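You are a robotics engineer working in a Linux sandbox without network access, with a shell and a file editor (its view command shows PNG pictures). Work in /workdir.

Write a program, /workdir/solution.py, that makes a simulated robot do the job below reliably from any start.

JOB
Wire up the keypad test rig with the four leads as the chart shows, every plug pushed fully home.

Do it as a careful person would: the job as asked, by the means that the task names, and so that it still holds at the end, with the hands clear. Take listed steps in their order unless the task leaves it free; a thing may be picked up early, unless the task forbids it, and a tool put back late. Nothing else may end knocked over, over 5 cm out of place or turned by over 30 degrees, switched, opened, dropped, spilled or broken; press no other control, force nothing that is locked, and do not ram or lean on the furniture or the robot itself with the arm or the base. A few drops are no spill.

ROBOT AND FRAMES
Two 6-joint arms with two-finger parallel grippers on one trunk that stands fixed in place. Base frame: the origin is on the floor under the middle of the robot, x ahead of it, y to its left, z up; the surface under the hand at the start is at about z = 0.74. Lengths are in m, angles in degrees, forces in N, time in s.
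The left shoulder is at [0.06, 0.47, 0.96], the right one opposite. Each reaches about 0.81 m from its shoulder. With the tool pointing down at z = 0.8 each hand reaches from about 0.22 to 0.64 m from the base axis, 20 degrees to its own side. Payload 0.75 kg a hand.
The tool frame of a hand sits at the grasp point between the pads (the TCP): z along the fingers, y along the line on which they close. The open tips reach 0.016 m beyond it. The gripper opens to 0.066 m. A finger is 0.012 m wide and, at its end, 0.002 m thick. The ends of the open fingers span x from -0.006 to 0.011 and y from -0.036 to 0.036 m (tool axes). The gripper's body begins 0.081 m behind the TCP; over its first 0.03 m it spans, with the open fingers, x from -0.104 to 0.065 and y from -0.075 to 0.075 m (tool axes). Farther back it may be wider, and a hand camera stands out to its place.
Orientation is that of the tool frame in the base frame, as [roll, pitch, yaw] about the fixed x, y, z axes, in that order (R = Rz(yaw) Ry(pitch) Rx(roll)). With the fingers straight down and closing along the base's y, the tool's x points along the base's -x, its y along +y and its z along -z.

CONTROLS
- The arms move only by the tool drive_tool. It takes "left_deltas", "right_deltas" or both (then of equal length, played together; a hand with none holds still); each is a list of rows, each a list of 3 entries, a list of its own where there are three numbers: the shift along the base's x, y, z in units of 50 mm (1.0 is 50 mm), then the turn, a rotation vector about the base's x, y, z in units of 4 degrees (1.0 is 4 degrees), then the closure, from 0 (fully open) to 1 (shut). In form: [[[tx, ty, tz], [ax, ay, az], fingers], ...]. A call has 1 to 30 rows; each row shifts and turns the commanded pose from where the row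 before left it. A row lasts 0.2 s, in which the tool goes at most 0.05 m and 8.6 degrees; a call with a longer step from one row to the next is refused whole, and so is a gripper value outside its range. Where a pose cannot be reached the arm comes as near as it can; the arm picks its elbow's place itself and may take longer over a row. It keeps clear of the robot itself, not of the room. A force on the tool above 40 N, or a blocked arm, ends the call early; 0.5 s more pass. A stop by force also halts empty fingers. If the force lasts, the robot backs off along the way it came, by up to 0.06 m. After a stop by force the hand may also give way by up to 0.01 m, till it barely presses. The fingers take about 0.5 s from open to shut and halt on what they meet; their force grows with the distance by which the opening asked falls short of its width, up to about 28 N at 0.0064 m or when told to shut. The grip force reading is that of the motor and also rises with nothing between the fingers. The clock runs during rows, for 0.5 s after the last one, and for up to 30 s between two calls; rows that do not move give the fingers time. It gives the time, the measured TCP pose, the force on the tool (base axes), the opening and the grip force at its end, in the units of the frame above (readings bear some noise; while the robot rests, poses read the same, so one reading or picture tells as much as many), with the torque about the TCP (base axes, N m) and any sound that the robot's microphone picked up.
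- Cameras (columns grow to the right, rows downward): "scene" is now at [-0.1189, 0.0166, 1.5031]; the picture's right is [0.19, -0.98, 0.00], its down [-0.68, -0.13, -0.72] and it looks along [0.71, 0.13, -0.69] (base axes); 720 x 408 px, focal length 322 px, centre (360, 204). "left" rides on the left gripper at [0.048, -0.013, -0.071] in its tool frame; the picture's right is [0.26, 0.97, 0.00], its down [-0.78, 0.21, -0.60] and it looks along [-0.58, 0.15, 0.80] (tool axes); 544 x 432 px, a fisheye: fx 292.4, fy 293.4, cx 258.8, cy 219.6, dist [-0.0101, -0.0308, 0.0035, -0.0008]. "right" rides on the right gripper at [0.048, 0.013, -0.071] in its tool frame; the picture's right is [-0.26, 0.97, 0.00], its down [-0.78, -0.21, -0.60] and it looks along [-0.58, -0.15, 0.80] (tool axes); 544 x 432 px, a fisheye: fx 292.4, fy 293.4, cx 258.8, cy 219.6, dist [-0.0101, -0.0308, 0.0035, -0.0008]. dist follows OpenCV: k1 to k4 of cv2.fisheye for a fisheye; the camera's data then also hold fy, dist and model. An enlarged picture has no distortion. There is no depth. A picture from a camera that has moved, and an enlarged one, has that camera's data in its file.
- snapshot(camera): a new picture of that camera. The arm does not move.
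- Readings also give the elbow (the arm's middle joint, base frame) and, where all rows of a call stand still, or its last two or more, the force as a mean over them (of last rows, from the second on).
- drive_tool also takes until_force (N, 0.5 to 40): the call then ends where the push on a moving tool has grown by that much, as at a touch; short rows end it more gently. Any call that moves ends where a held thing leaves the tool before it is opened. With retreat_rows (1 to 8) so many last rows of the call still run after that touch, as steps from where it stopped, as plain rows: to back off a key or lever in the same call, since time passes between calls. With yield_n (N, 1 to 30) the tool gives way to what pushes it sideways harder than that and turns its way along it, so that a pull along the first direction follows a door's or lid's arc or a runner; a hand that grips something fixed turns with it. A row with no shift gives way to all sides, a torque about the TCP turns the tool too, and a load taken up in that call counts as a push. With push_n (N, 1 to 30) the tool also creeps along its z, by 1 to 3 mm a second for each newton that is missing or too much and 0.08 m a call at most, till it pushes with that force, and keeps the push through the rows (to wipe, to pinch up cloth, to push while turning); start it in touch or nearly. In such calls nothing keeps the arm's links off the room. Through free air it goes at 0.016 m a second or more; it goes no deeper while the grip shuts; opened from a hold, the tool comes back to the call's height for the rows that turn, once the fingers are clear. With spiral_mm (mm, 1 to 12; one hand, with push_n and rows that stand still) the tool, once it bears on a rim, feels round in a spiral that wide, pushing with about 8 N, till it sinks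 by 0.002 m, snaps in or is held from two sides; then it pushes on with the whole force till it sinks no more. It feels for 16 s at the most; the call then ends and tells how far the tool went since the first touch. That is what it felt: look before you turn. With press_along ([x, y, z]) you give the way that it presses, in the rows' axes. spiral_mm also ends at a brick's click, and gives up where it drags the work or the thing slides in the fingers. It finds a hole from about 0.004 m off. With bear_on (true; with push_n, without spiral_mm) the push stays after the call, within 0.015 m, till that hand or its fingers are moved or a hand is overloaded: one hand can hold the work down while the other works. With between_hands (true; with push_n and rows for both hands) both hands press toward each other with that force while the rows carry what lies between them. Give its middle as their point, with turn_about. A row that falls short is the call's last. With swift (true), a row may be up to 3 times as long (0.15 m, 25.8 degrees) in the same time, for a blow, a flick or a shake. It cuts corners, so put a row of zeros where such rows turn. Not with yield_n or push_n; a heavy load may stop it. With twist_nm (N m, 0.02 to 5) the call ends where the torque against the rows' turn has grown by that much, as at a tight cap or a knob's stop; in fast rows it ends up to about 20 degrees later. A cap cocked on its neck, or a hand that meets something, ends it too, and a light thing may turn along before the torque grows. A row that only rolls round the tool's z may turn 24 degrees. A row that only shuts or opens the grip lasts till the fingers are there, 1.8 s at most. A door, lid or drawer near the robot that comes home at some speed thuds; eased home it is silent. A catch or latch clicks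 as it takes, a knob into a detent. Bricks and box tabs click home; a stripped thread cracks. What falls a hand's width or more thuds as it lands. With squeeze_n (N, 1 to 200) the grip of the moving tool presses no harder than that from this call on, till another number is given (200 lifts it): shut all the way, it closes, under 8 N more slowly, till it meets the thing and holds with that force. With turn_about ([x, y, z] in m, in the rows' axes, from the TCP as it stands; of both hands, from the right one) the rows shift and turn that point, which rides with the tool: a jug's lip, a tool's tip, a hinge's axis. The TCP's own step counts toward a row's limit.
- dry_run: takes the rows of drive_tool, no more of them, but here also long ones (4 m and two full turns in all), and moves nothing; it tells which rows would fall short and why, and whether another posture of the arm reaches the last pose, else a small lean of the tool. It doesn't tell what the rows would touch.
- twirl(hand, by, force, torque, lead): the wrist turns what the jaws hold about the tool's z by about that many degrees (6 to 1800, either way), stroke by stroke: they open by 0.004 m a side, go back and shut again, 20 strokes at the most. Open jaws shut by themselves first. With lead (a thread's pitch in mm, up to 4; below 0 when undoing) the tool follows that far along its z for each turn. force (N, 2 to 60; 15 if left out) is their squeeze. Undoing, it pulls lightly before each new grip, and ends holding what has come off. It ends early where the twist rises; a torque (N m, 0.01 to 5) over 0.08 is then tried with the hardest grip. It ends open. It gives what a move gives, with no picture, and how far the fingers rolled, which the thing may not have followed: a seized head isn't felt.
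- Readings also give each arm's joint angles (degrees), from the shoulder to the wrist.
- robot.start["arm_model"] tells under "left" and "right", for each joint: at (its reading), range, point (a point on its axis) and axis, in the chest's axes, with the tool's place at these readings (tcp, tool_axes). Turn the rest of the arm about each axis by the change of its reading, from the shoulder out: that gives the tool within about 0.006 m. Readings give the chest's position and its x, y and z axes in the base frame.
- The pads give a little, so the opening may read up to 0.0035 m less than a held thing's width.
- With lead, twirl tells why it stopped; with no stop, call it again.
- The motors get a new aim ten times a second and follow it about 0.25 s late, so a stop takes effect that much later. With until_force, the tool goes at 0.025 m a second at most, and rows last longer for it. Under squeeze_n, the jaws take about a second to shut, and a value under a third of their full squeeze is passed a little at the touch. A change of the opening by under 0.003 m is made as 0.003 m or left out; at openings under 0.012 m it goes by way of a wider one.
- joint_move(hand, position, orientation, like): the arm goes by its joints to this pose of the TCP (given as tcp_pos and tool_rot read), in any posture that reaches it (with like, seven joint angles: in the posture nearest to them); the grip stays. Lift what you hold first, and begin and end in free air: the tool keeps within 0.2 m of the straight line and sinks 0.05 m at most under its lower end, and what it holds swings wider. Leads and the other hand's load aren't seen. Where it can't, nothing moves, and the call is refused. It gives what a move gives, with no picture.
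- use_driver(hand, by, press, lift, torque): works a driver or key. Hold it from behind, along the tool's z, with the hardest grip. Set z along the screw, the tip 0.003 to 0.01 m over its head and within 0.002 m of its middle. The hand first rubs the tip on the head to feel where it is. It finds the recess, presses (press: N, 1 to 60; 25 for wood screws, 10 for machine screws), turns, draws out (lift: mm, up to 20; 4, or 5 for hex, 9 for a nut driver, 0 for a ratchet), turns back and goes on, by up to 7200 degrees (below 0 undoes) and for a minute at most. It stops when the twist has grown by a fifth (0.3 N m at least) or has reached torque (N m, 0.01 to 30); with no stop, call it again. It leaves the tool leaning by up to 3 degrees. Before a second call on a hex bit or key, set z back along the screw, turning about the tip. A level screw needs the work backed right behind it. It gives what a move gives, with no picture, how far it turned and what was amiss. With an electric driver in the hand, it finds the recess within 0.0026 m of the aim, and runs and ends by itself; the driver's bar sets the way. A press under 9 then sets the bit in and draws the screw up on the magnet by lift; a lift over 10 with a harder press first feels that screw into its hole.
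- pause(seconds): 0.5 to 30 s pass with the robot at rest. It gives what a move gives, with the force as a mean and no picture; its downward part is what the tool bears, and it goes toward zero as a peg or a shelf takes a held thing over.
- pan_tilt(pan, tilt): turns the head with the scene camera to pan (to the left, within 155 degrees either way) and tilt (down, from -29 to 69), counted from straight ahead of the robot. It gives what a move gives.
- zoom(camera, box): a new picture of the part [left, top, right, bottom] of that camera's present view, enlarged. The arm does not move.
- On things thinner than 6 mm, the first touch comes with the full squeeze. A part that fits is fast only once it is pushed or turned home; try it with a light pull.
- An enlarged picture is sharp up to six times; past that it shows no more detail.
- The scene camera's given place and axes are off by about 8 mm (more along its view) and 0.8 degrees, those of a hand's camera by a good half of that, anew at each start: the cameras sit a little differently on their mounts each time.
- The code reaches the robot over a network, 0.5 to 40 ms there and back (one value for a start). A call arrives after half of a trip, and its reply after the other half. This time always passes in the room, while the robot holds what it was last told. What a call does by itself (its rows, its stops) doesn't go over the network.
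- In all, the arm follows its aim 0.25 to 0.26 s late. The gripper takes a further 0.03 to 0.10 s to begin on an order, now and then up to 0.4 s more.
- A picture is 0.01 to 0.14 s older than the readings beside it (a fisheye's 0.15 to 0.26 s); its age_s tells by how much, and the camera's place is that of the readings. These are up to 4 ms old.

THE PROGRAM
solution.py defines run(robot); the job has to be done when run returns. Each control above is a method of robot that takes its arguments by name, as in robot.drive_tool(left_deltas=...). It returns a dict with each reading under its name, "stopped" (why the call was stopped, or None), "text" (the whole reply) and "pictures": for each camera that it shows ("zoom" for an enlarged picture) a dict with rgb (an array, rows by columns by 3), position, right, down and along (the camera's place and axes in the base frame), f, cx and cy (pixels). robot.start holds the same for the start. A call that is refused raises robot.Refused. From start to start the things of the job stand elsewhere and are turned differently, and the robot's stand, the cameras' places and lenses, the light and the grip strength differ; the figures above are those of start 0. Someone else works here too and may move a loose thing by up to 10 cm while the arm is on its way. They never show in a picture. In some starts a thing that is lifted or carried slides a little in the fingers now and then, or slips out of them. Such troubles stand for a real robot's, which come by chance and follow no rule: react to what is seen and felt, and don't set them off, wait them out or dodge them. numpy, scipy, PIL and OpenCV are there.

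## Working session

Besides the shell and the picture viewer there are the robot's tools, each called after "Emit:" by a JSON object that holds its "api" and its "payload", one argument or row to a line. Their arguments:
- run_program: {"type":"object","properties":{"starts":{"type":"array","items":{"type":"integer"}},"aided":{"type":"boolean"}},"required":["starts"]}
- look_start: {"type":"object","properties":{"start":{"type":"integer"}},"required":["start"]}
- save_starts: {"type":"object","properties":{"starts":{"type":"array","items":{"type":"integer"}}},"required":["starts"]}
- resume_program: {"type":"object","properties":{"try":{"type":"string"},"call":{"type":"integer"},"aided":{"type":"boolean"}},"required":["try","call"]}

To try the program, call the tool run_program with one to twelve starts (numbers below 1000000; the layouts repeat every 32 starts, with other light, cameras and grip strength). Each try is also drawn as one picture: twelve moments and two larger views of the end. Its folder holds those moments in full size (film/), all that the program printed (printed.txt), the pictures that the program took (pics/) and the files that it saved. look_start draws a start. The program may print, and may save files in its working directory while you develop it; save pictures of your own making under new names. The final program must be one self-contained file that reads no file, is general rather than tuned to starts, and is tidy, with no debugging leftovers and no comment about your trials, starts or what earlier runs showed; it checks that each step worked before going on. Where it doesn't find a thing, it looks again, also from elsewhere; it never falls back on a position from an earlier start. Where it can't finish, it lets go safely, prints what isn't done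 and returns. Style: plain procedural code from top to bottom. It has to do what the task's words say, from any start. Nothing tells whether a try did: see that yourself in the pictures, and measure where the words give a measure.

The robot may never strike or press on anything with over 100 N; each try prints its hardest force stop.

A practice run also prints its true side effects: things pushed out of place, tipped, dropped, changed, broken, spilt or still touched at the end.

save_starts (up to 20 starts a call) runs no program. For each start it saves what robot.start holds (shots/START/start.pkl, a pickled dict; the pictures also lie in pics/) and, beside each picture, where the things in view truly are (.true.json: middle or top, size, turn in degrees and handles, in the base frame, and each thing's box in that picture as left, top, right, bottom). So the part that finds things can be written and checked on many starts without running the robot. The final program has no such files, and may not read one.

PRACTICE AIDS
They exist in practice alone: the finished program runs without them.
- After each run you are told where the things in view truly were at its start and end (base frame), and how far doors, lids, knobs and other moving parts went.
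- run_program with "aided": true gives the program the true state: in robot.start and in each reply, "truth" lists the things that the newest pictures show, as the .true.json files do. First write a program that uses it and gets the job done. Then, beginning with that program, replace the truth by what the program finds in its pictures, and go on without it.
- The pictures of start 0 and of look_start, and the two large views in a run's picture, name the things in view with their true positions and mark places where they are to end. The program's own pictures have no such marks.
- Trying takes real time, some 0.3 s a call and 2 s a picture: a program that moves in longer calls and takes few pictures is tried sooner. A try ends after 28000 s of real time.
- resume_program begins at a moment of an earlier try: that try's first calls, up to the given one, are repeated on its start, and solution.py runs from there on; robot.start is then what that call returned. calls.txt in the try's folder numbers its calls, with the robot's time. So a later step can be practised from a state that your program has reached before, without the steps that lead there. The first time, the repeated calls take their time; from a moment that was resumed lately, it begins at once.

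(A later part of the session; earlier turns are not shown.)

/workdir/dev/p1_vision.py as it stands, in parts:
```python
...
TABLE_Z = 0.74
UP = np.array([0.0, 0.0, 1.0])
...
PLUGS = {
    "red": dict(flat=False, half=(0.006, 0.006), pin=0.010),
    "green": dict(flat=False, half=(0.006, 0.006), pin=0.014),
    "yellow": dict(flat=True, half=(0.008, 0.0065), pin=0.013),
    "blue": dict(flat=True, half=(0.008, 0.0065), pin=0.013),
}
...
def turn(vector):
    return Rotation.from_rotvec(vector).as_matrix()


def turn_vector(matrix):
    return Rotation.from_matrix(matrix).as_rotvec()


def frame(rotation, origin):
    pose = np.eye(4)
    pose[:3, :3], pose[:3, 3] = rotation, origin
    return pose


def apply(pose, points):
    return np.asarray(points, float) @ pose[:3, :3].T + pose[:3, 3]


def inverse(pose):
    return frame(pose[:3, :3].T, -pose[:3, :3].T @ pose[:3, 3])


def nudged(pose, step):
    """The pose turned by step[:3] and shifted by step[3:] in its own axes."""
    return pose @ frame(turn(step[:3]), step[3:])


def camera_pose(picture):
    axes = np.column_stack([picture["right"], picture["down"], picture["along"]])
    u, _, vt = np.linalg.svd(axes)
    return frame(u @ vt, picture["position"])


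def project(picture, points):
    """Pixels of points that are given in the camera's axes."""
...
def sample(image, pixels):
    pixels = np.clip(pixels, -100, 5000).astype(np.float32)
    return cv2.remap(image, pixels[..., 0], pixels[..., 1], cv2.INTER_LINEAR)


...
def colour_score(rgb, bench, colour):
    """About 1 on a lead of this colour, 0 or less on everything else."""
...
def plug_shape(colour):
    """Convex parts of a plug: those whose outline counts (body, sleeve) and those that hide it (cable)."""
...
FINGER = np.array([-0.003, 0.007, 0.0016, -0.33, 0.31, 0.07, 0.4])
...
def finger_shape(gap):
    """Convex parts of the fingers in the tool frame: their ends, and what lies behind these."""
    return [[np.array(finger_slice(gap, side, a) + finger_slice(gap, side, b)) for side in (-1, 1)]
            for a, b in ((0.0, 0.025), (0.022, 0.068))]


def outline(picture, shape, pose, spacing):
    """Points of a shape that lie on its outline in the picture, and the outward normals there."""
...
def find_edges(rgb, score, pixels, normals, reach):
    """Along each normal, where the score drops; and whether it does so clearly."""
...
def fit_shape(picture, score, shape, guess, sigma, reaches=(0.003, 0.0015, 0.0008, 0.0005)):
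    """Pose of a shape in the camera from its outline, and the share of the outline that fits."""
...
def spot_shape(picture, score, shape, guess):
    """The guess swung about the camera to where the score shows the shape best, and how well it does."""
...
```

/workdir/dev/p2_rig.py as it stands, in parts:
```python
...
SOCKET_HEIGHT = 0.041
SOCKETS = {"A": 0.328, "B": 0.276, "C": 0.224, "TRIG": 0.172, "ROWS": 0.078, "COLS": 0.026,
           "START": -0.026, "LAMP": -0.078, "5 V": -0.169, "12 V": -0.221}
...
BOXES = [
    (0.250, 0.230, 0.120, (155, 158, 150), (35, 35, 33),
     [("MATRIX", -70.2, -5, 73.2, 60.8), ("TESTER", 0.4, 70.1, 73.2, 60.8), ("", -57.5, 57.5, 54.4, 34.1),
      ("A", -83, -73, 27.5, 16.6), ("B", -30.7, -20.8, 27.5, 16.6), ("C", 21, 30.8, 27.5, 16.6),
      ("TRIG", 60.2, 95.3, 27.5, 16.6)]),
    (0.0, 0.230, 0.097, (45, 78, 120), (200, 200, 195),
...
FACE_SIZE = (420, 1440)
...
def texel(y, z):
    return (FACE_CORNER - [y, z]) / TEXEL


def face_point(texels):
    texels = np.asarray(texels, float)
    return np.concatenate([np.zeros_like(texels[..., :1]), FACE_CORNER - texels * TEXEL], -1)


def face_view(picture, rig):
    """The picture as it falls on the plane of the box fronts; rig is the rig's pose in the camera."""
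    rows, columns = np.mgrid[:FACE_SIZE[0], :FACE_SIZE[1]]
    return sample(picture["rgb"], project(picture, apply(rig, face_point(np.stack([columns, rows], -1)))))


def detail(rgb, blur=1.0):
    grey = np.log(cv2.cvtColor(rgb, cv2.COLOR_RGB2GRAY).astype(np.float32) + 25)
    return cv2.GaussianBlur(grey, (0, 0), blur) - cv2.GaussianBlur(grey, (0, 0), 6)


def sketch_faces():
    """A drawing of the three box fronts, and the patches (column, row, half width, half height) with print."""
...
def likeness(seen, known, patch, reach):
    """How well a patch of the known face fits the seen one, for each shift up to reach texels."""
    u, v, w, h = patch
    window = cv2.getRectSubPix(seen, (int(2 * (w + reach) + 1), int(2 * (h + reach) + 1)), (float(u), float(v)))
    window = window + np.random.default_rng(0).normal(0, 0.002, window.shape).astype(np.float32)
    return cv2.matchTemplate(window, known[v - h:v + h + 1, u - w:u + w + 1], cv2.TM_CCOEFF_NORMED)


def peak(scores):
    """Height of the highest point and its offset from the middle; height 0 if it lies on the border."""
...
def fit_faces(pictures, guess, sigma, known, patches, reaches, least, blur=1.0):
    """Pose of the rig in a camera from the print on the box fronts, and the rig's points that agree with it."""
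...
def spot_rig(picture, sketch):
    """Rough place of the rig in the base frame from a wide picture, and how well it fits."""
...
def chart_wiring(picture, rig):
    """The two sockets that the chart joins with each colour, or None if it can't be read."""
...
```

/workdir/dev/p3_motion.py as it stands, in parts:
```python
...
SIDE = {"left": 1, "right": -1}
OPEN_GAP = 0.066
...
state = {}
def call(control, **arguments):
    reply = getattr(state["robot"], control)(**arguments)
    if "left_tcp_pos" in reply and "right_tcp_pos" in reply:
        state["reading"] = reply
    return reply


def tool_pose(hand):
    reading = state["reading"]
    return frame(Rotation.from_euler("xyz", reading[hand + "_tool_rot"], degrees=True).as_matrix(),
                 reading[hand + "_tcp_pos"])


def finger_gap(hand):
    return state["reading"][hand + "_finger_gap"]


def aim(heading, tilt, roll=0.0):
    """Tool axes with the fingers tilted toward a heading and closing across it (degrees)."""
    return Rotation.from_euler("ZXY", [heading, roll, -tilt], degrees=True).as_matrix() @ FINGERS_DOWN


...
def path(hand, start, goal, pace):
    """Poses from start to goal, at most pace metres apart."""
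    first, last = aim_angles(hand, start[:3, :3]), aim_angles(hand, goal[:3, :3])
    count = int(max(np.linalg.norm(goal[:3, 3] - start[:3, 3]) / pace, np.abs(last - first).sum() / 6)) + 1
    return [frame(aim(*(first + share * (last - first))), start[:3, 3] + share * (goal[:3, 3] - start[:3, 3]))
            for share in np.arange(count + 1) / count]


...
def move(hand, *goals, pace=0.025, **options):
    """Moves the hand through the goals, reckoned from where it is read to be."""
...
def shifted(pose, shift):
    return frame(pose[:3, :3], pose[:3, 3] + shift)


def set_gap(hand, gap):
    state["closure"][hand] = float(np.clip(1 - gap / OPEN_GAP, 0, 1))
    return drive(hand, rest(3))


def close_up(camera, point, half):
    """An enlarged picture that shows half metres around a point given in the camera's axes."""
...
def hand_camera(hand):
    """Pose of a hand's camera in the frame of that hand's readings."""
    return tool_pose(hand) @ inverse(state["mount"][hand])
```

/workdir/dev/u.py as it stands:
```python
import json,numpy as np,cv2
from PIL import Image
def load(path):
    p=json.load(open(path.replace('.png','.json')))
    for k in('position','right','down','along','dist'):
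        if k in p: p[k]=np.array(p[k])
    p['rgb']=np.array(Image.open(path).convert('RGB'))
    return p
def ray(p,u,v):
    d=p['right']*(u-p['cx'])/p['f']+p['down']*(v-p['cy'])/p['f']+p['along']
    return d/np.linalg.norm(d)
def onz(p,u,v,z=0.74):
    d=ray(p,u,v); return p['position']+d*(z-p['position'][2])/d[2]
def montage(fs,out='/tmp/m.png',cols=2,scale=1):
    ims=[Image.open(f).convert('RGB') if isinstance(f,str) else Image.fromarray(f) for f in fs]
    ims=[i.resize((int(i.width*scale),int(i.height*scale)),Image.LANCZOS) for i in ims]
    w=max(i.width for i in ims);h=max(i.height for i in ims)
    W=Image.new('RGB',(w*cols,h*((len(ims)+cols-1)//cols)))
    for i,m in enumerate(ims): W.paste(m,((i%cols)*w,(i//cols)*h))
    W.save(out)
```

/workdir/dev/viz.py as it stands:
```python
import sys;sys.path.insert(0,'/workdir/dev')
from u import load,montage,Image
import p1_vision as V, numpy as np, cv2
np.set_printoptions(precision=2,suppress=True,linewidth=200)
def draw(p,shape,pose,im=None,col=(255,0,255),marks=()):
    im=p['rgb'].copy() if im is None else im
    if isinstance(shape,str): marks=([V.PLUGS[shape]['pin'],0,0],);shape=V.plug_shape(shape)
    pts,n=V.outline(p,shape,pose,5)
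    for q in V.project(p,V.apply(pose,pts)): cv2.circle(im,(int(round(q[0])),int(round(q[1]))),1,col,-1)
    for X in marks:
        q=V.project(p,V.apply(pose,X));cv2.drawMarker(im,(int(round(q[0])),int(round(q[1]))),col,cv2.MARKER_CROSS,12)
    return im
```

Emit:
{"api": "run_program", "payload": {
  "starts": [0,2,8,12]
}}

```text
start 0: the program ran to its end; ended at 13 s after 14 calls; force stops 0; side effects: none; picture: runs/009_start0/film.png
truly, at the start (base frame, m): red lead middle [0.485, 0.048, 0.743]; red plug middle [0.476, 0.23, 0.746], turned 3.0 degrees; red plug middle [0.493, -0.133, 0.746], turned -177.0 degrees; yellow lead middle [0.424, 0.209, 0.743]; yellow plug middle [0.448, 0.446, 0.746], turned -6.0 degrees; yellow plug middle [0.4, -0.028, 0.746], turned 175.0 degrees; green lead middle [0.333, 0.155, 0.743]; green plug middle [0.33, 0.394, 0.746], turned 1.0 degrees; green plug middle [0.336, -0.084, 0.746], turned -179.0 degrees; blue lead middle [0.388, 0.122, 0.742]; blue plug middle [0.386, 0.395, 0.746], turned 0.0 degrees; blue plug middle [0.39, -0.151, 0.746], turned -179.0 degrees
truly, at the end (base frame, m): red lead middle [0.485, 0.048, 0.743]; red plug middle [0.476, 0.23, 0.746], turned 3.0 degrees; red plug middle [0.493, -0.133, 0.746], turned -177.0 degrees; yellow lead middle [0.424, 0.209, 0.743]; yellow plug middle [0.448, 0.446, 0.746], turned -6.0 degrees; yellow plug middle [0.4, -0.028, 0.746], turned 175.0 degrees; green lead middle [0.333, 0.155, 0.743]; green plug middle [0.33, 0.394, 0.746], turned 1.0 degrees; green plug middle [0.336, -0.084, 0.746], turned -179.0 degrees; blue lead middle [0.388, 0.122, 0.742]; blue plug middle [0.386, 0.395, 0.746], turned 0.0 degrees; blue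 plug middle [0.39, -0.151, 0.746], turned -179.0 degrees; top frame middle [0.46, -0.442, 0.761], turned -90.0 degrees

start 2: the program ran to its end; ended at 14 s after 14 calls; force stops 0; side effects: none; picture: runs/009_start2/film.png
truly, at the start (base frame, m): red lead middle [0.477, 0.123, 0.743]; red plug middle [0.455, 0.303, 0.746], turned 5.0 degrees; red plug middle [0.499, -0.057, 0.746], turned -173.0 degrees; yellow lead middle [0.463, 0.035, 0.744]; yellow plug middle [0.509, 0.269, 0.746], turned -9.0 degrees; yellow plug middle [0.435, -0.202, 0.746], turned 176.0 degrees; green lead middle [0.393, 0.116, 0.743]; green plug middle [0.355, 0.352, 0.746], turned 9.0 degrees; green plug middle [0.43, -0.12, 0.746], turned -171.0 degrees; blue lead middle [0.325, 0.058, 0.742]; blue plug middle [0.297, 0.33, 0.746], turned 6.0 degrees; blue plug middle [0.351, -0.214, 0.746], turned -174.0 degrees
truly, at the end (base frame, m): red lead middle [0.477, 0.123, 0.743]; red plug middle [0.455, 0.303, 0.746], turned 5.0 degrees; red plug middle [0.499, -0.057, 0.746], turned -173.0 degrees; yellow lead middle [0.463, 0.035, 0.744]; yellow plug middle [0.509, 0.269, 0.746], turned -9.0 degrees; yellow plug middle [0.435, -0.202, 0.746], turned 176.0 degrees; green lead middle [0.393, 0.116, 0.743]; green plug middle [0.355, 0.352, 0.746], turned 9.0 degrees; green plug middle [0.43, -0.12, 0.746], turned -171.0 degrees; blue lead middle [0.325, 0.058, 0.742]; blue plug middle [0.297, 0.33, 0.746], turned 6.0 degrees; blue plug middle [0.351, -0.214, 0.746], turned -174.0 degrees; top frame middle [0.46, -0.442, 0.761], turned -90.0 degrees; green membrane middle [0.46, -0.53, 0.757], turned -90.0 degrees; parts rest middle [0.46, -0.53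, 0.748], turned -90.0 degrees

start 8: the program ran to its end; ended at 13 s after 14 calls; force stops 0; side effects: none; picture: runs/009_start8/film.png
truly, at the start (base frame, m): red lead middle [0.461, 0.152, 0.743]; red plug middle [0.49, 0.332, 0.746], turned -9.0 degrees; red plug middle [0.431, -0.027, 0.746], turned 171.0 degrees; yellow lead middle [0.398, 0.157, 0.743]; yellow plug middle [0.417, 0.394, 0.746], turned -4.0 degrees; yellow plug middle [0.356, -0.077, 0.747], turned 162.0 degrees; green lead middle [0.34, 0.229, 0.746]; green plug middle [0.309, 0.462, 0.746], turned -161.0 degrees; green plug middle [0.335, -0.009, 0.746], turned 1.0 degrees; blue lead middle [0.367, 0.069, 0.742]; blue plug middle [0.31, 0.336, 0.746], turned 12.0 degrees; blue plug middle [0.419, -0.2, 0.746], turned -168.0 degrees
truly, at the end (base frame, m): red lead middle [0.461, 0.152, 0.743]; red plug middle [0.49, 0.332, 0.746], turned -9.0 degrees; red plug middle [0.431, -0.027, 0.746], turned 171.0 degrees; yellow lead middle [0.398, 0.157, 0.743]; yellow plug middle [0.417, 0.394, 0.746], turned -4.0 degrees; yellow plug middle [0.356, -0.077, 0.747], turned 162.0 degrees; green lead middle [0.34, 0.229, 0.746]; green plug middle [0.309, 0.462, 0.746], turned -161.0 degrees; green plug middle [0.335, -0.009, 0.746], turned 1.0 degrees; blue lead middle [0.367, 0.069, 0.742]; blue plug middle [0.31, 0.336, 0.746], turned 12.0 degrees; blue plug middle [0.419, -0.2, 0.746], turned -168.0 degrees; top frame middle [0.46, -0.392, 0.761], turned -90.0 degrees; green membrane middle [0.46, -0.48, 0.757], turned -90.0 degrees; parts rest middle [0.46, -0.48, 0.748], turned -90.0 degrees

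start 12: the program ran to its end; ended at 13 s after 14 calls; force stops 0; side effects: none; picture: runs/009_start12/film.png
truly, at the start (base frame, m): red lead middle [0.415, -0.013, 0.743]; red plug middle [0.392, 0.167, 0.746], turned 13.0 degrees; red plug middle [0.415, -0.194, 0.746], turned 178.0 degrees; yellow lead middle [0.37, 0.017, 0.743]; yellow plug middle [0.389, 0.255, 0.746], turned -6.0 degrees; yellow plug middle [0.35, -0.221, 0.746], turned 175.0 degrees; green lead middle [0.443, 0.025, 0.743]; green plug middle [0.423, 0.263, 0.746], turned 6.0 degrees; green plug middle [0.463, -0.213, 0.746], turned -175.0 degrees; blue lead middle [0.332, 0.172, 0.742]; blue plug middle [0.376, 0.442, 0.746], turned -9.0 degrees; blue plug middle [0.287, -0.098, 0.746], turned 171.0 degrees
truly, at the end (base frame, m): red lead middle [0.415, -0.013, 0.743]; red plug middle [0.392, 0.167, 0.746], turned 13.0 degrees; red plug middle [0.415, -0.194, 0.746], turned 178.0 degrees; yellow lead middle [0.37, 0.017, 0.743]; yellow plug middle [0.389, 0.255, 0.746], turned -6.0 degrees; yellow plug middle [0.35, -0.221, 0.746], turned 175.0 degrees; green lead middle [0.443, 0.025, 0.743]; green plug middle [0.423, 0.263, 0.746], turned 6.0 degrees; green plug middle [0.463, -0.213, 0.746], turned -175.0 degrees; blue lead middle [0.332, 0.172, 0.742]; blue plug middle [0.376, 0.442, 0.746], turned -9.0 degrees; blue plug middle [0.287, -0.098, 0.746], turned 171.0 degrees; top frame middle [0.46, -0.442, 0.761], turned -90.0 degrees
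```

```bash
cd /workdir/dev; cat > t.py <<'EOF'
from viz import *
from p3_motion import *
import glob,pickle
L=[l for d in sorted(glob.glob('/workdir/runs/009_*')) for l in pickle.load(open(d+'/log.pkl','rb'))]
def dark(p):
    g=p['rgb'].astype(np.float32).mean(2);b=np.percentile(g,75);return np.clip((0.75*b-g)/(0.25*b),0,1).astype(np.float32)
sig=np.array([.008]*3+[.006]*3)
poses=[]
for h,g,M,p in L:
    sh=finger_shape(g);q,b=spot_shape(p,dark(p),sh,M);q,s=fit_shape(p,dark(p),sh,q,sig);poses.append(q)
F0=FINGER.copy()
for it in range(4):
    obs=[]
    for (h,g,M,p),q in zip(L,poses):
        sh=finger_shape(g);pts,n=outline(p,sh,q,3)
        f,c=find_edges(cv2.GaussianBlur(p['rgb'].astype(np.float32),(0,0),.8),dark(p),project(p,apply(q,pts)),n,6)
        pts,n,f=pts[c],n[c],f[c];back=.016-pts[:,2];a=FINGER
        x0,x1=a[0]+a[3]*back,a[1]+a[4]*back;y0,y1=a[5]*back,a[2]+a[6]*back
        obs.append((back,(pts[:,0]-x0)/(x1-x0),(np.abs(pts[:,1])-g/2-y0)/(y1-y0),np.sign(pts[:,1]),n,f))
    def res(v):
        a=v[:7];r=[]
        for i,((h,g,M,p),(back,u,w,sd,n,f)) in enumerate(zip(L,obs)):
            x0,x1=a[0]+a[3]*back,a[1]+a[4]*back;y0,y1=a[5]*back,a[2]+a[6]*back
            pts=np.stack([x0+u*(x1-x0),sd*((g+v[7])/2+y0+w*(y1-y0)),.016-back],-1)
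            r.append(((project(p,apply(nudged(M,v[8+6*(i//3):14+6*(i//3)]),pts))-f)*n).sum(1))
        return np.r_[np.concatenate(r),(v[8:]/np.tile(sig,len(L)//3)),(a-F0)/[.001,.001,.002,.05,.05,.1,.1]]
    v0=np.r_[FINGER,0,np.concatenate([np.r_[turn_vector((inverse(l[2])@q)[:3,:3]),(inverse(l[2])@q)[:3,3]] for l,q in zip(L[::3],poses[::3])])]
    r=least_squares(res,v0,loss='soft_l1',f_scale=.5,x_scale='jac');v=r.x;FINGER[:]=v[:7]
    poses=[nudged(l[2],v[8+6*(i//3):14+6*(i//3)]) for i,l in enumerate(L)]
    print(v[:8]*1000,np.median(np.abs(r.fun)))
print(v[8:].reshape(-1,6)*[57,57,57,1000,1000,1000])
montage([draw(L[i][3],finger_shape(L[i][1]),poses[i]) for i in (0,2,4,12,14,17)],cols=3,scale=.8)
EOF
python3 t.py
```

```text
[  -2.94    7.05    1.64 -337.91  191.68   94.12  498.32   -0.08] 0.16807930584169506
[  -2.95    7.07    1.68 -342.58  193.88   95.21  455.45   -0.11] 0.1570883679675016
[  -2.95    7.07    1.68 -342.47  192.44   95.42  462.08   -0.11] 0.15359721302189003
[  -2.95    7.07    1.68 -342.06  192.81   95.32  461.43   -0.11] 0.15457466757085575
[[ 0.13 -0.17  0.1   2.31  1.28  1.7 ]
 [ 0.01 -0.01 -0.    4.12 -2.2   0.86]
 [ 0.12  0.43 -0.17 -9.26 -1.23  8.11]
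 [ 0.07 -0.23  0.21 -2.76  1.64 -1.4 ]
 [-0.02 -0.24 -0.23  4.49 -2.7   4.02]
 [ 0.17 -0.21  0.44  3.91 -4.2   0.34]
 [ 0.07 -0.46  0.41 -3.92  3.97  9.64]
 [ 0.15  0.04  0.19  3.48  0.65 -1.48]]
```

View /tmp/m.png

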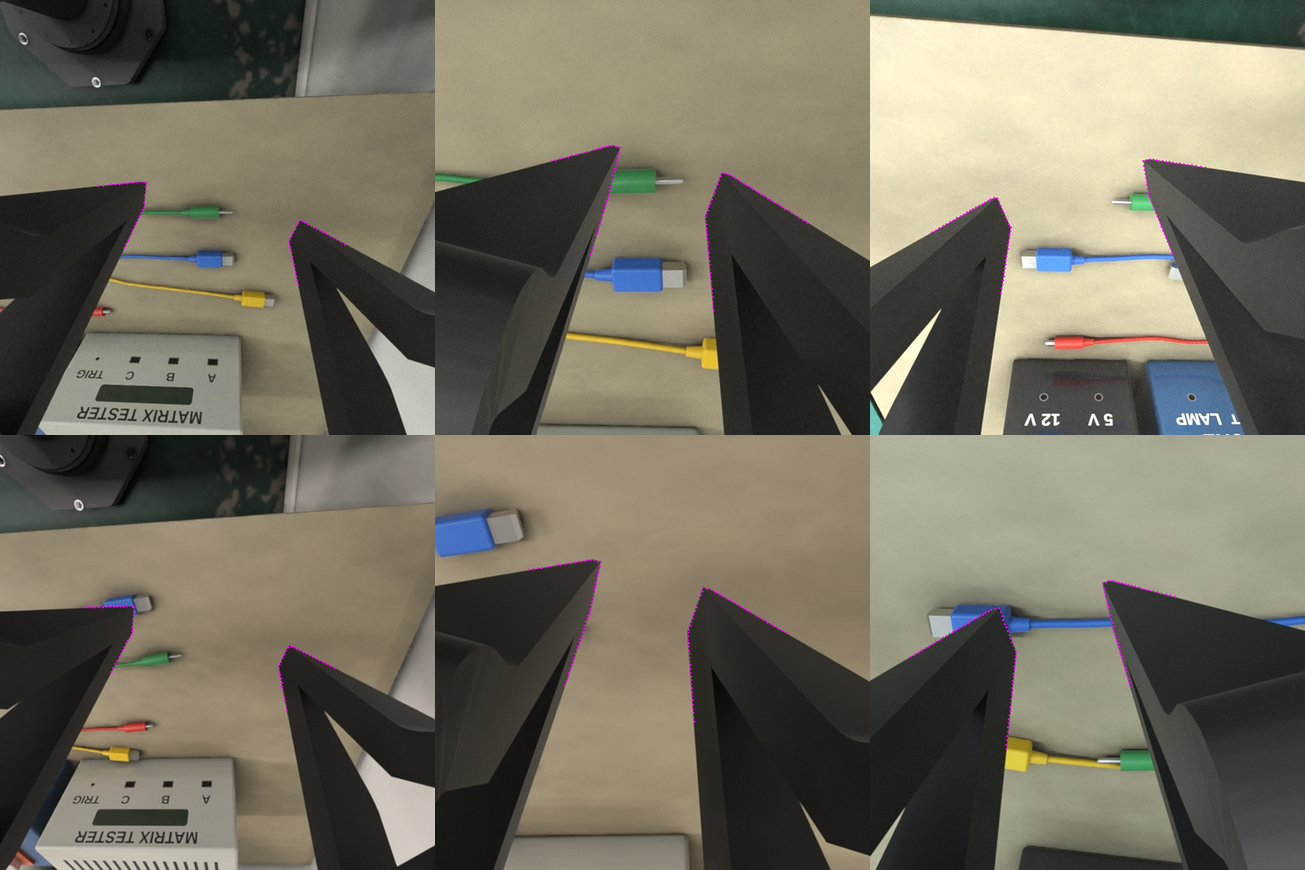

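```bash
cd /workdir/dev; sed -i 's/^FINGER = .*/FINGER = np.array([-0.00295, 0.00707, 0.00168, -0.342, 0.193, 0.095, 0.461])/' p1_vision.py
python3 -c "
from u import *
p=load('/workdir/shots/0/pics/000_scene.png')
print([onz(p,*q).round(3) for q in ((174,290),(250,175),(549,353),(515,200))])"
cat > p4_job.py <<'EOF'
from p3_motion import *

PARKED = {"left": frame(aim(0, 0), [0.24, 0.50, 1.0]), "right": frame(aim(0, 0), [0.26, -0.38, 1.0])}
HAND_WAIT = {"left": [0.27, 0.40, 0.90], "right": [0.27, -0.12, 0.90]}


def debug(*a, **k):
    pass


def calibrate(hand):
    """Finds how the hand's camera sits to its fingertips, and the colour of the bench in that camera."""
    nominal = state["mount"][hand]
    for shift in ([0, 0, 0], [0.03, -0.05 * SIDE[hand], 0], [0.0, -0.1 * SIDE[hand], 0.02]):
        state["closure"][hand] = 0.4
        move(hand, frame(aim(0, 0), np.add(HAND_WAIT[hand], shift)))
        set_gap(hand, 0.04)
        picture = close_up(hand, apply(nominal, [0, 0, 0.008]), 0.045)
        rgb = picture["rgb"].astype(np.float32)
        bench = np.median(rgb[100:220, 140:400].reshape(-1, 3), axis=0)
        dark = np.clip(3 - 4 * rgb.mean(2) / bench.mean(), 0, 1).astype(np.float32)
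        shape = finger_shape(finger_gap(hand))
        guess, _ = spot_shape(picture, dark, shape, nominal)
        mount, share = fit_shape(picture, dark, shape, guess, np.array([0.005] * 3 + [0.01] * 3),
                                 (0.005, 0.003, 0.0015, 0.0008, 0.0005))
        debug("mount", hand, share, (inverse(nominal) @ mount)[:3, 3] * 1000, bench)
        if share > 0.6:
            state["mount"][hand], state["bench"][hand] = mount, bench
            return True
    return False


def survey_rig():
    """Finds the boxes, learns their fronts and reads the chart, all with the head's camera."""
    sketch, patches = sketch_faces()
    for pan, tilt in ((12, 46), (0, 42), (25, 44), (-20, 44), (45, 44)):
        call("pan_tilt", pan=pan, tilt=tilt)
        wide = state["lens"]["scene"] = call("snapshot", camera="scene")["pictures"]["scene"]
        place, likely = spot_rig(wide, sketch)
        if likely < 0.5:
            continue
        guess = inverse(camera_pose(wide)) @ frame(np.eye(3), place)
        pictures = [close_up("scene", apply(guess, [0, box[0], 0.02]), 0.095) for box in BOXES]
        seen, points = fit_faces(pictures, guess, np.full(6, 0.03), detail(sketch, 1.6), patches, (40, 12, 5, 4), 0.5, 1.6)
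        if len(points) < 0.8 * len(patches):
            continue
        wiring = chart_wiring(close_up("scene", apply(seen, [0.28, 0.04, 0.23]), 0.2), seen)
        if wiring is None:
            continue
        face = face_view(pictures[0], seen)
        for picture, (middle, width, *_) in list(zip(pictures, BOXES))[1:]:
            column = int(texel(middle + width / 2 + 0.01, 0)[0])
            face[:, column:] = face_view(picture, seen)[:, column:]
        known = detail(face)
        printed = np.zeros(FACE_SIZE, np.uint8)
        for u, v, w, h in patches[:-len(SOCKETS)]:
            printed[v - h + 4:v + h - 3, u - w + 4:u + w - 3] = 1
        corners = cv2.goodFeaturesToTrack(known, 400, 0.02, 9, mask=printed, blockSize=9).reshape(-1, 2)
        marks = np.vstack([np.hstack([corners.astype(int), np.full((len(corners), 2), 10)]), patches[-len(SOCKETS):]])
        sockets = {name: face_point(patch[:2] + peak(likeness(known, detail(sketch), patch, 3))[1])
                   for name, patch in zip(SOCKETS, patches[-len(SOCKETS):])}
        rig = camera_pose(wide) @ seen
        rig = frame(turn(turn_vector(rig[:3, :3]) * UP), [*place[:2], TABLE_Z + SOCKET_HEIGHT])
        floor = np.stack(np.meshgrid(np.arange(-0.25, -0.03, 0.01), np.arange(-0.2, 0.35, 0.01), [-SOCKET_HEIGHT]), -1)
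        state["bench"]["scene"] = np.median(sample(wide["rgb"], project(wide, apply(seen, floor[:, :, 0]))), axis=(0, 1))
        state.update(rig=rig, scene=rig @ inverse(seen), face=known, marks=marks, sockets=sockets, wiring=wiring)
        debug("rig", rig[:3, 3] * 1000, np.degrees(turn_vector(rig[:3, :3])), len(marks), wiring)
        return True
    return False


def begin(robot):
    state.clear()
    state.update(robot=robot, reading=robot.start, closure={"left": 0.0, "right": 0.0},
                 lens=dict(robot.start["pictures"]), bench={})
    state["mount"] = {hand: inverse(camera_pose(state["lens"][hand])) @ tool_pose(hand) for hand in SIDE}
    for hand in SIDE:
        if not calibrate(hand):
            return False
        move(hand, PARKED[hand])
    return survey_rig()


def see_plug(hand, colour, guess, half, sigma, search=True):
    """Looks at a plug with a hand's camera; gives its pose in that hand's frame and how well it fits."""
    camera = hand_camera(hand)
    guess = inverse(camera) @ guess
    picture = close_up(hand, apply(guess, [-0.014, 0, 0]), half)
    score = colour_score(picture["rgb"], state["bench"][hand], colour)
    shape = plug_shape(colour)
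    if search:
        guess, _ = spot_shape(picture, score, shape, guess)
    pose, share = fit_shape(picture, score, shape, guess, np.array(sigma))
    debug("plug", colour, share, show=(picture, colour, pose))
    return camera @ pose, share


def see_rig(hand, guess, point, half, sigma, reaches):
    """Looks at the box fronts with a hand's camera; gives the rig's pose in that hand's frame and the points seen."""
    camera = hand_camera(hand)
    guess = inverse(camera) @ guess
    picture = close_up(hand, apply(guess, point), half)
    pose, points = fit_faces([picture], guess, np.array(sigma), state["face"], state["marks"], reaches, 0.75)
    debug("rig", len(points), show=(picture, points, pose))
    return camera @ pose, points


def grasp_pose(tilt, height=0.0):
    """The tool in the plug's frame, with the fingers' lower corners at a height over the bench."""
    rotation = aim(0, tilt)
    return frame(rotation, np.array([-0.020, 0, height - 0.006]) - rotation @ [0.007, 0, 0.016])
EOF
cat > dbg.py <<'EOF'
import sys,pickle,numpy as np,cv2
from PIL import Image
np.set_printoptions(precision=1,suppress=True,linewidth=200)
def install(J):
    import viz
    viz.V=J
    n=[0]
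    def debug(*a,show=None,**k):
        tag=''
        if show is not None:
            p,what,pose=show;n[0]+=1;tag='#%03d'%n[0]
            if isinstance(what,str): im=viz.draw(p,what,pose)
            else:
                im=p['rgb'].copy()
                for q in J.project(p,J.apply(pose,what)): cv2.circle(im,(int(q[0]),int(q[1])),3,(0,255,255),-1)
                for s in J.state['sockets'].values():
                    q=J.project(p,J.apply(pose,s)).clip(-999,9999);cv2.drawMarker(im,(int(q[0]),int(q[1])),(255,255,0),cv2.MARKER_CROSS,14)
            cv2.putText(im,tag,(5,22),0,.8,(255,255,255),2)
            Image.fromarray(im).save('d%03d.jpg'%n[0],quality=88)
            pickle.dump((dict(p),what,pose,dict(J.state['bench']),dict(J.state['mount'])),open('d%03d.pkl'%n[0],'wb'))
        print('%6.1f'%J.state['reading']['t'],tag,*['%.2f'%x if isinstance(x,float) else x for x in a])
    J.debug=debug
    return debug
def pp(T):
    from scipy.spatial.transform import Rotation
    return '%s mm %s deg'%(T[:3,3]*1000,Rotation.from_matrix(T[:3,:3]).as_euler('xyz',degrees=True))
def extra(r):
    return [l for l in r['text'].split('\n') if not l.startswith(('left_','right_','t:','chest','head pan','left joints','right joints','truth'))]
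EOF
cat > ../solution.py <<'EOF'
import sys; sys.path.insert(0,'/workdir/dev')
import p4_job as J
from p4_job import *
import dbg; from dbg import pp,extra
def run(robot):
    debug=dbg.install(J)
    begin(robot);h='left';c='blue';sock='A'
    def st(tag): r=state['reading'];debug(tag,pp(tool_pose(h)),r[h+'_contact_force'],r[h+'_finger_gap'],r[h+'_gripper_force'],extra(r))
    plug=frame(turn([0,0,np.pi/2]),[.386,.408,.746]);tilt=25
    state['closure'][h]=0.3
    move(h,shifted(plug@grasp_pose(tilt),[0,0,.12]))
    for up,half,gap in ((.05,.07,.045),(.025,.04,.032),(.014,.035,.028)):
        state['closure'][h]=1-gap/OPEN_GAP
        move(h,plug@grasp_pose(tilt,up))
        plug,s=see_plug(h,c,plug,half,[.06,.06,.15,.02,.02,.02]);debug(pp(plug),'| off',pp(inverse(plug)@tool_pose(h)@inverse(grasp_pose(tilt))))
    move(h,plug@grasp_pose(tilt,-0.001),pace=.004);st('down')
    plug,s=see_plug(h,c,plug,.03,[.04,.04,.1,.005,.005,.005],False);debug(pp(plug),'| off',pp(inverse(plug)@tool_pose(h)@inverse(grasp_pose(tilt))))
    move(h,plug@grasp_pose(tilt,-0.003),pace=.004);st('down')
    plug,s=see_plug(h,c,plug,.03,[.04,.04,.1,.005,.005,.005],False);debug(pp(plug),'| off',pp(inverse(plug)@tool_pose(h)@inverse(grasp_pose(tilt))))
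    set_gap(h,0);st('shut')
    held=inverse(grasp_pose(tilt))
    plug,s=see_plug(h,c,tool_pose(h)@held,.028,[.06,.06,.05,.005,.002,.005]);held=inverse(tool_pose(h))@plug;debug('held',pp(grasp_pose(tilt)@held))
    move(h,shifted(tool_pose(h),[0,0,.06]));st('up')
    plug,s=see_plug(h,c,tool_pose(h)@held,.028,[.06,.06,.05,.005,.002,.005]);held=inverse(tool_pose(h))@plug;debug('held',pp(grasp_pose(tilt)@held))
    rig=state['rig'];S=state['sockets'][sock]
    def at(back,up=0): return rig@frame(np.eye(3),S+[-back-PLUGS[c]['pin'],0,up])@inverse(held)
    move(h,at(.09,.01));st('front')
    rig,pts=see_rig(h,rig,S+[0,0,.02],.12,[.06]*3+[.015]*3,(60,16,5,4));debug(pp(rig))
    for back in (.04,.015,.008):
        move(h,at(back));st('near')
        plug,s=see_plug(h,c,tool_pose(h)@held,.028,[.06,.06,.05,.005,.002,.005],False);held=inverse(tool_pose(h))@plug;debug('held',pp(grasp_pose(tilt)@held))
        rig,pts=see_rig(h,rig,S+[0,0,.02],.06,[.02]*3+[.004]*3,(16,5,4));debug(pp(rig))
        debug('plug in rig',pp(shifted(inverse(rig)@tool_pose(h)@held,-S)))
    pickle=__import__('pickle');pickle.dump(({k:v for k,v in state.items() if k!='robot'},rig,held),open('state.pkl','wb'))
    call('snapshot',camera='scene')
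EOF
```

```text
[array([0.24, 0.59, 0.74]), array([0.735, 0.599, 0.74 ]), array([ 0.252, -0.357,  0.74 ]), array([ 0.776, -0.359,  0.74 ])]
```

Emit:
{"api": "run_program", "payload": {
  "starts": [0]
}}

```text
start 0: the program ran to its end; ended at 36 s after 41 calls; force stops 0; side effects: tr blue lead a is still touched; picture: runs/010_start0/film.png
truly, at the start (base frame, m): red lead middle [0.485, 0.048, 0.743]; red plug middle [0.476, 0.23, 0.746], turned 3.0 degrees; red plug middle [0.493, -0.133, 0.746], turned -177.0 degrees; yellow lead middle [0.424, 0.209, 0.743]; yellow plug middle [0.448, 0.446, 0.746], turned -6.0 degrees; yellow plug middle [0.4, -0.028, 0.746], turned 175.0 degrees; green lead middle [0.333, 0.155, 0.743]; green plug middle [0.33, 0.394, 0.746], turned 1.0 degrees; green plug middle [0.336, -0.084, 0.746], turned -179.0 degrees; blue lead middle [0.388, 0.122, 0.742]; blue plug middle [0.386, 0.395, 0.746], turned 0.0 degrees; blue plug middle [0.39, -0.151, 0.746], turned -179.0 degrees
truly, at the end (base frame, m): red lead middle [0.485, 0.048, 0.743]; red plug middle [0.476, 0.23, 0.746], turned 3.0 degrees; red plug middle [0.493, -0.133, 0.746], turned -177.0 degrees; yellow lead middle [0.424, 0.209, 0.743]; yellow plug middle [0.448, 0.446, 0.746], turned -6.0 degrees; yellow plug middle [0.4, -0.028, 0.746], turned 175.0 degrees; green lead middle [0.333, 0.155, 0.743]; green plug middle [0.33, 0.394, 0.746], turned 1.0 degrees; green plug middle [0.336, -0.084, 0.746], turned -179.0 degrees; blue lead middle [0.389, 0.188, 0.749]; blue plug middle [0.499, 0.399, 0.776], turned -86.0 degrees; blue plug middle [0.386, -0.08, 0.746], turned -172.0 degrees; top frame middle [0.46, -0.442, 0.761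], turned -90.0 degrees; green membrane middle [0.46, -0.53, 0.757], turned -90.0 degrees; parts rest middle [0.46, -0.53, 0.748], turned -90.0 degrees; blue dome sheet middle [0.46, -0.618, 0.759], turned -90.0 degrees
 [542.77  61.68 781.  ] [-0.  -0.   0.3] 207 {'red': ['LAMP', '5 V'], 'yellow': ['C', 'ROWS'], 'green': ['TRIG', 'START'], 'blue': ['A', 'COLS']}
  20.5 #001 plug blue 1.00
  20.5  [394.22 406.28 746.49] mm [-1.94 -1.9  86.42] deg | off [ 0.9   1.94 53.51] mm [1.52 2.17 3.9 ] deg
  21.6 #002 plug blue 0.91
  21.6  [393.53 403.37 746.98] mm [-2.01 -1.11 86.08] deg | off [ 2.12 -0.98 24.01] mm [-0.04 -0.81  0.12] deg
  22.6 #003 plug blue 0.84
  22.6  [392.9  403.13 746.95] mm [-1.69 -1.09 86.22] deg | off [-0.01 -0.62 14.45] mm [-0.47  0.08 -0.23] deg
  24.2  down [388.9 383.1 758.6] mm [-178.2   26.4  -93.2] deg [-5.8, 1.5, 11.8] 0.03 0.20 []
  24.2 #004 plug blue 0.85
  24.2  [392.21 403.49 746.7 ] mm [-1.35 -1.73 86.17] deg | off [0.16 1.55 0.98] mm [-0.26  0.32 -0.12] deg
  25.4  down [389.5 383.1 758.1] mm [-178.3   26.8  -93.2] deg [-11.3, 2.3, 20.8] 0.03 0.00 []
  25.4 #005 plug blue 0.78
  25.4  [392.5  403.96 746.06] mm [-1.24 -2.01 86.09] deg | off [-0.2   1.24  1.27] mm [-0.28  0.2  -0.  ] deg
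  26.9  shut [391.  382.7 758.2] mm [-178.2   26.9  -93.1] deg [-9.4, 2.4, 19.7] 0.01 27.80 []
  26.9 #006 plug blue 0.84
  26.9  held [-0.56  0.17 -0.28] mm [-0.4   1.18 -0.16] deg
  28.3  up [385.9 383.7 803.5] mm [-180.    27.1  -93.5] deg [-1.0, -0.4, -6.2] 0.01 28.30 []
  28.3 #007 plug blue 0.73
  28.3  held [ 1.38  1.16 -1.22] mm [ 0.56 -1.44  0.71] deg
  32.3  front [419.5 386.8 806.5] mm [-177.7   21.9 -179.7] deg [6.2, -2.3, -5.3] 0.01 28.00 []
  32.3 #008 rig 0
  32.3  [542.77  61.68 781.  ] mm [0.  0.  0.3] deg
  33.5  near [462.3 388.8 795.3] mm [-179.5   23.2  179.5] deg [-7.2, 1.9, 3.0] 0.01 27.40 []
  33.5 #009 plug blue 0.87
  33.5  held [-0.81  0.22 -0.3 ] mm [-0.42  1.47  0.43] deg
  33.5 #010 rig 0
  33.5  [542.77  61.68 781.  ] mm [-0.   0.   0.3] deg
  33.5  plug in rig [-59.54  -0.66   1.89] mm [-0.87  3.27 -0.59] deg
  34.8  near [493.9 388.7 791.2] mm [179.4  26.5 179.6] deg [-8.7, 1.4, 3.9] 0.01 27.80 []
  34.8 #011 plug blue 0.81
  34.8  held [-0.86  0.28 -0.27] mm [-0.05  1.56  0.66] deg
  34.8 #012 rig 0
  34.8  [542.77  61.68 781.  ] mm [0.  0.  0.3] deg
  34.8  plug in rig [-27.31  -0.48  -1.05] mm [0.47 0.05 0.23] deg
  35.9  near [494.2 389.  789.5] mm [179.6  25.9 179.5] deg [-15.2, 0.8, 5.2] 0.01 27.60 []
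  35.9 #013 plug blue 0.79
  35.9  held [-0.9   0.33 -0.25] mm [0.1  1.6  0.75] deg
  35.9 #014 rig 0
  35.9  [542.77  61.68 781.  ] mm [0.  0.  0.3] deg
  35.9  plug in rig [-27.16  -0.23  -2.94] mm [0.45 0.69 0.13] deg
```

```bash
cd /workdir; ls; ls dev; wc -l dev/*.py solution.py; ls runs; ls runs/010_start0
```

```text
dev
pics
runs
shots
solution.py
start0
__pycache__
ba0.py
dbg.py
kin.py
lib.py
p1_vision.py
p2_rig.py
p3_motion.py
p4_job.py
reg0.py
reg1.py
t.py
u.py
viz.py
   53 dev/ba0.py
   28 dev/dbg.py
   44 dev/kin.py
   40 dev/lib.py
  212 dev/p1_vision.py
  181 dev/p2_rig.py
   91 dev/p3_motion.py
  111 dev/p4_job.py
   55 dev/reg0.py
   34 dev/reg1.py
   32 dev/t.py
   20 dev/u.py
   12 dev/viz.py
   35 solution.py
  948 total
002_start1
003_start0
004_start0
005_start0
006_start0
006_start10
006_start7
007_start10
008_start10
009_start0
009_start12
009_start2
009_start8
010_start0
calls.txt
d001.jpg
d001.pkl
d002.jpg
d002.pkl
d003.jpg
d003.pkl
d004.jpg
d004.pkl
d005.jpg
d005.pkl
d006.jpg
d006.pkl
d007.jpg
d007.pkl
d008.jpg
d008.pkl
d009.jpg
d009.pkl
d010.jpg
d010.pkl
d011.jpg
d011.pkl
d012.jpg
d012.pkl
d013.jpg
d013.pkl
d014.jpg
d014.pkl
film
film.png
pics
printed.txt
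solution.py
state.pkl
```

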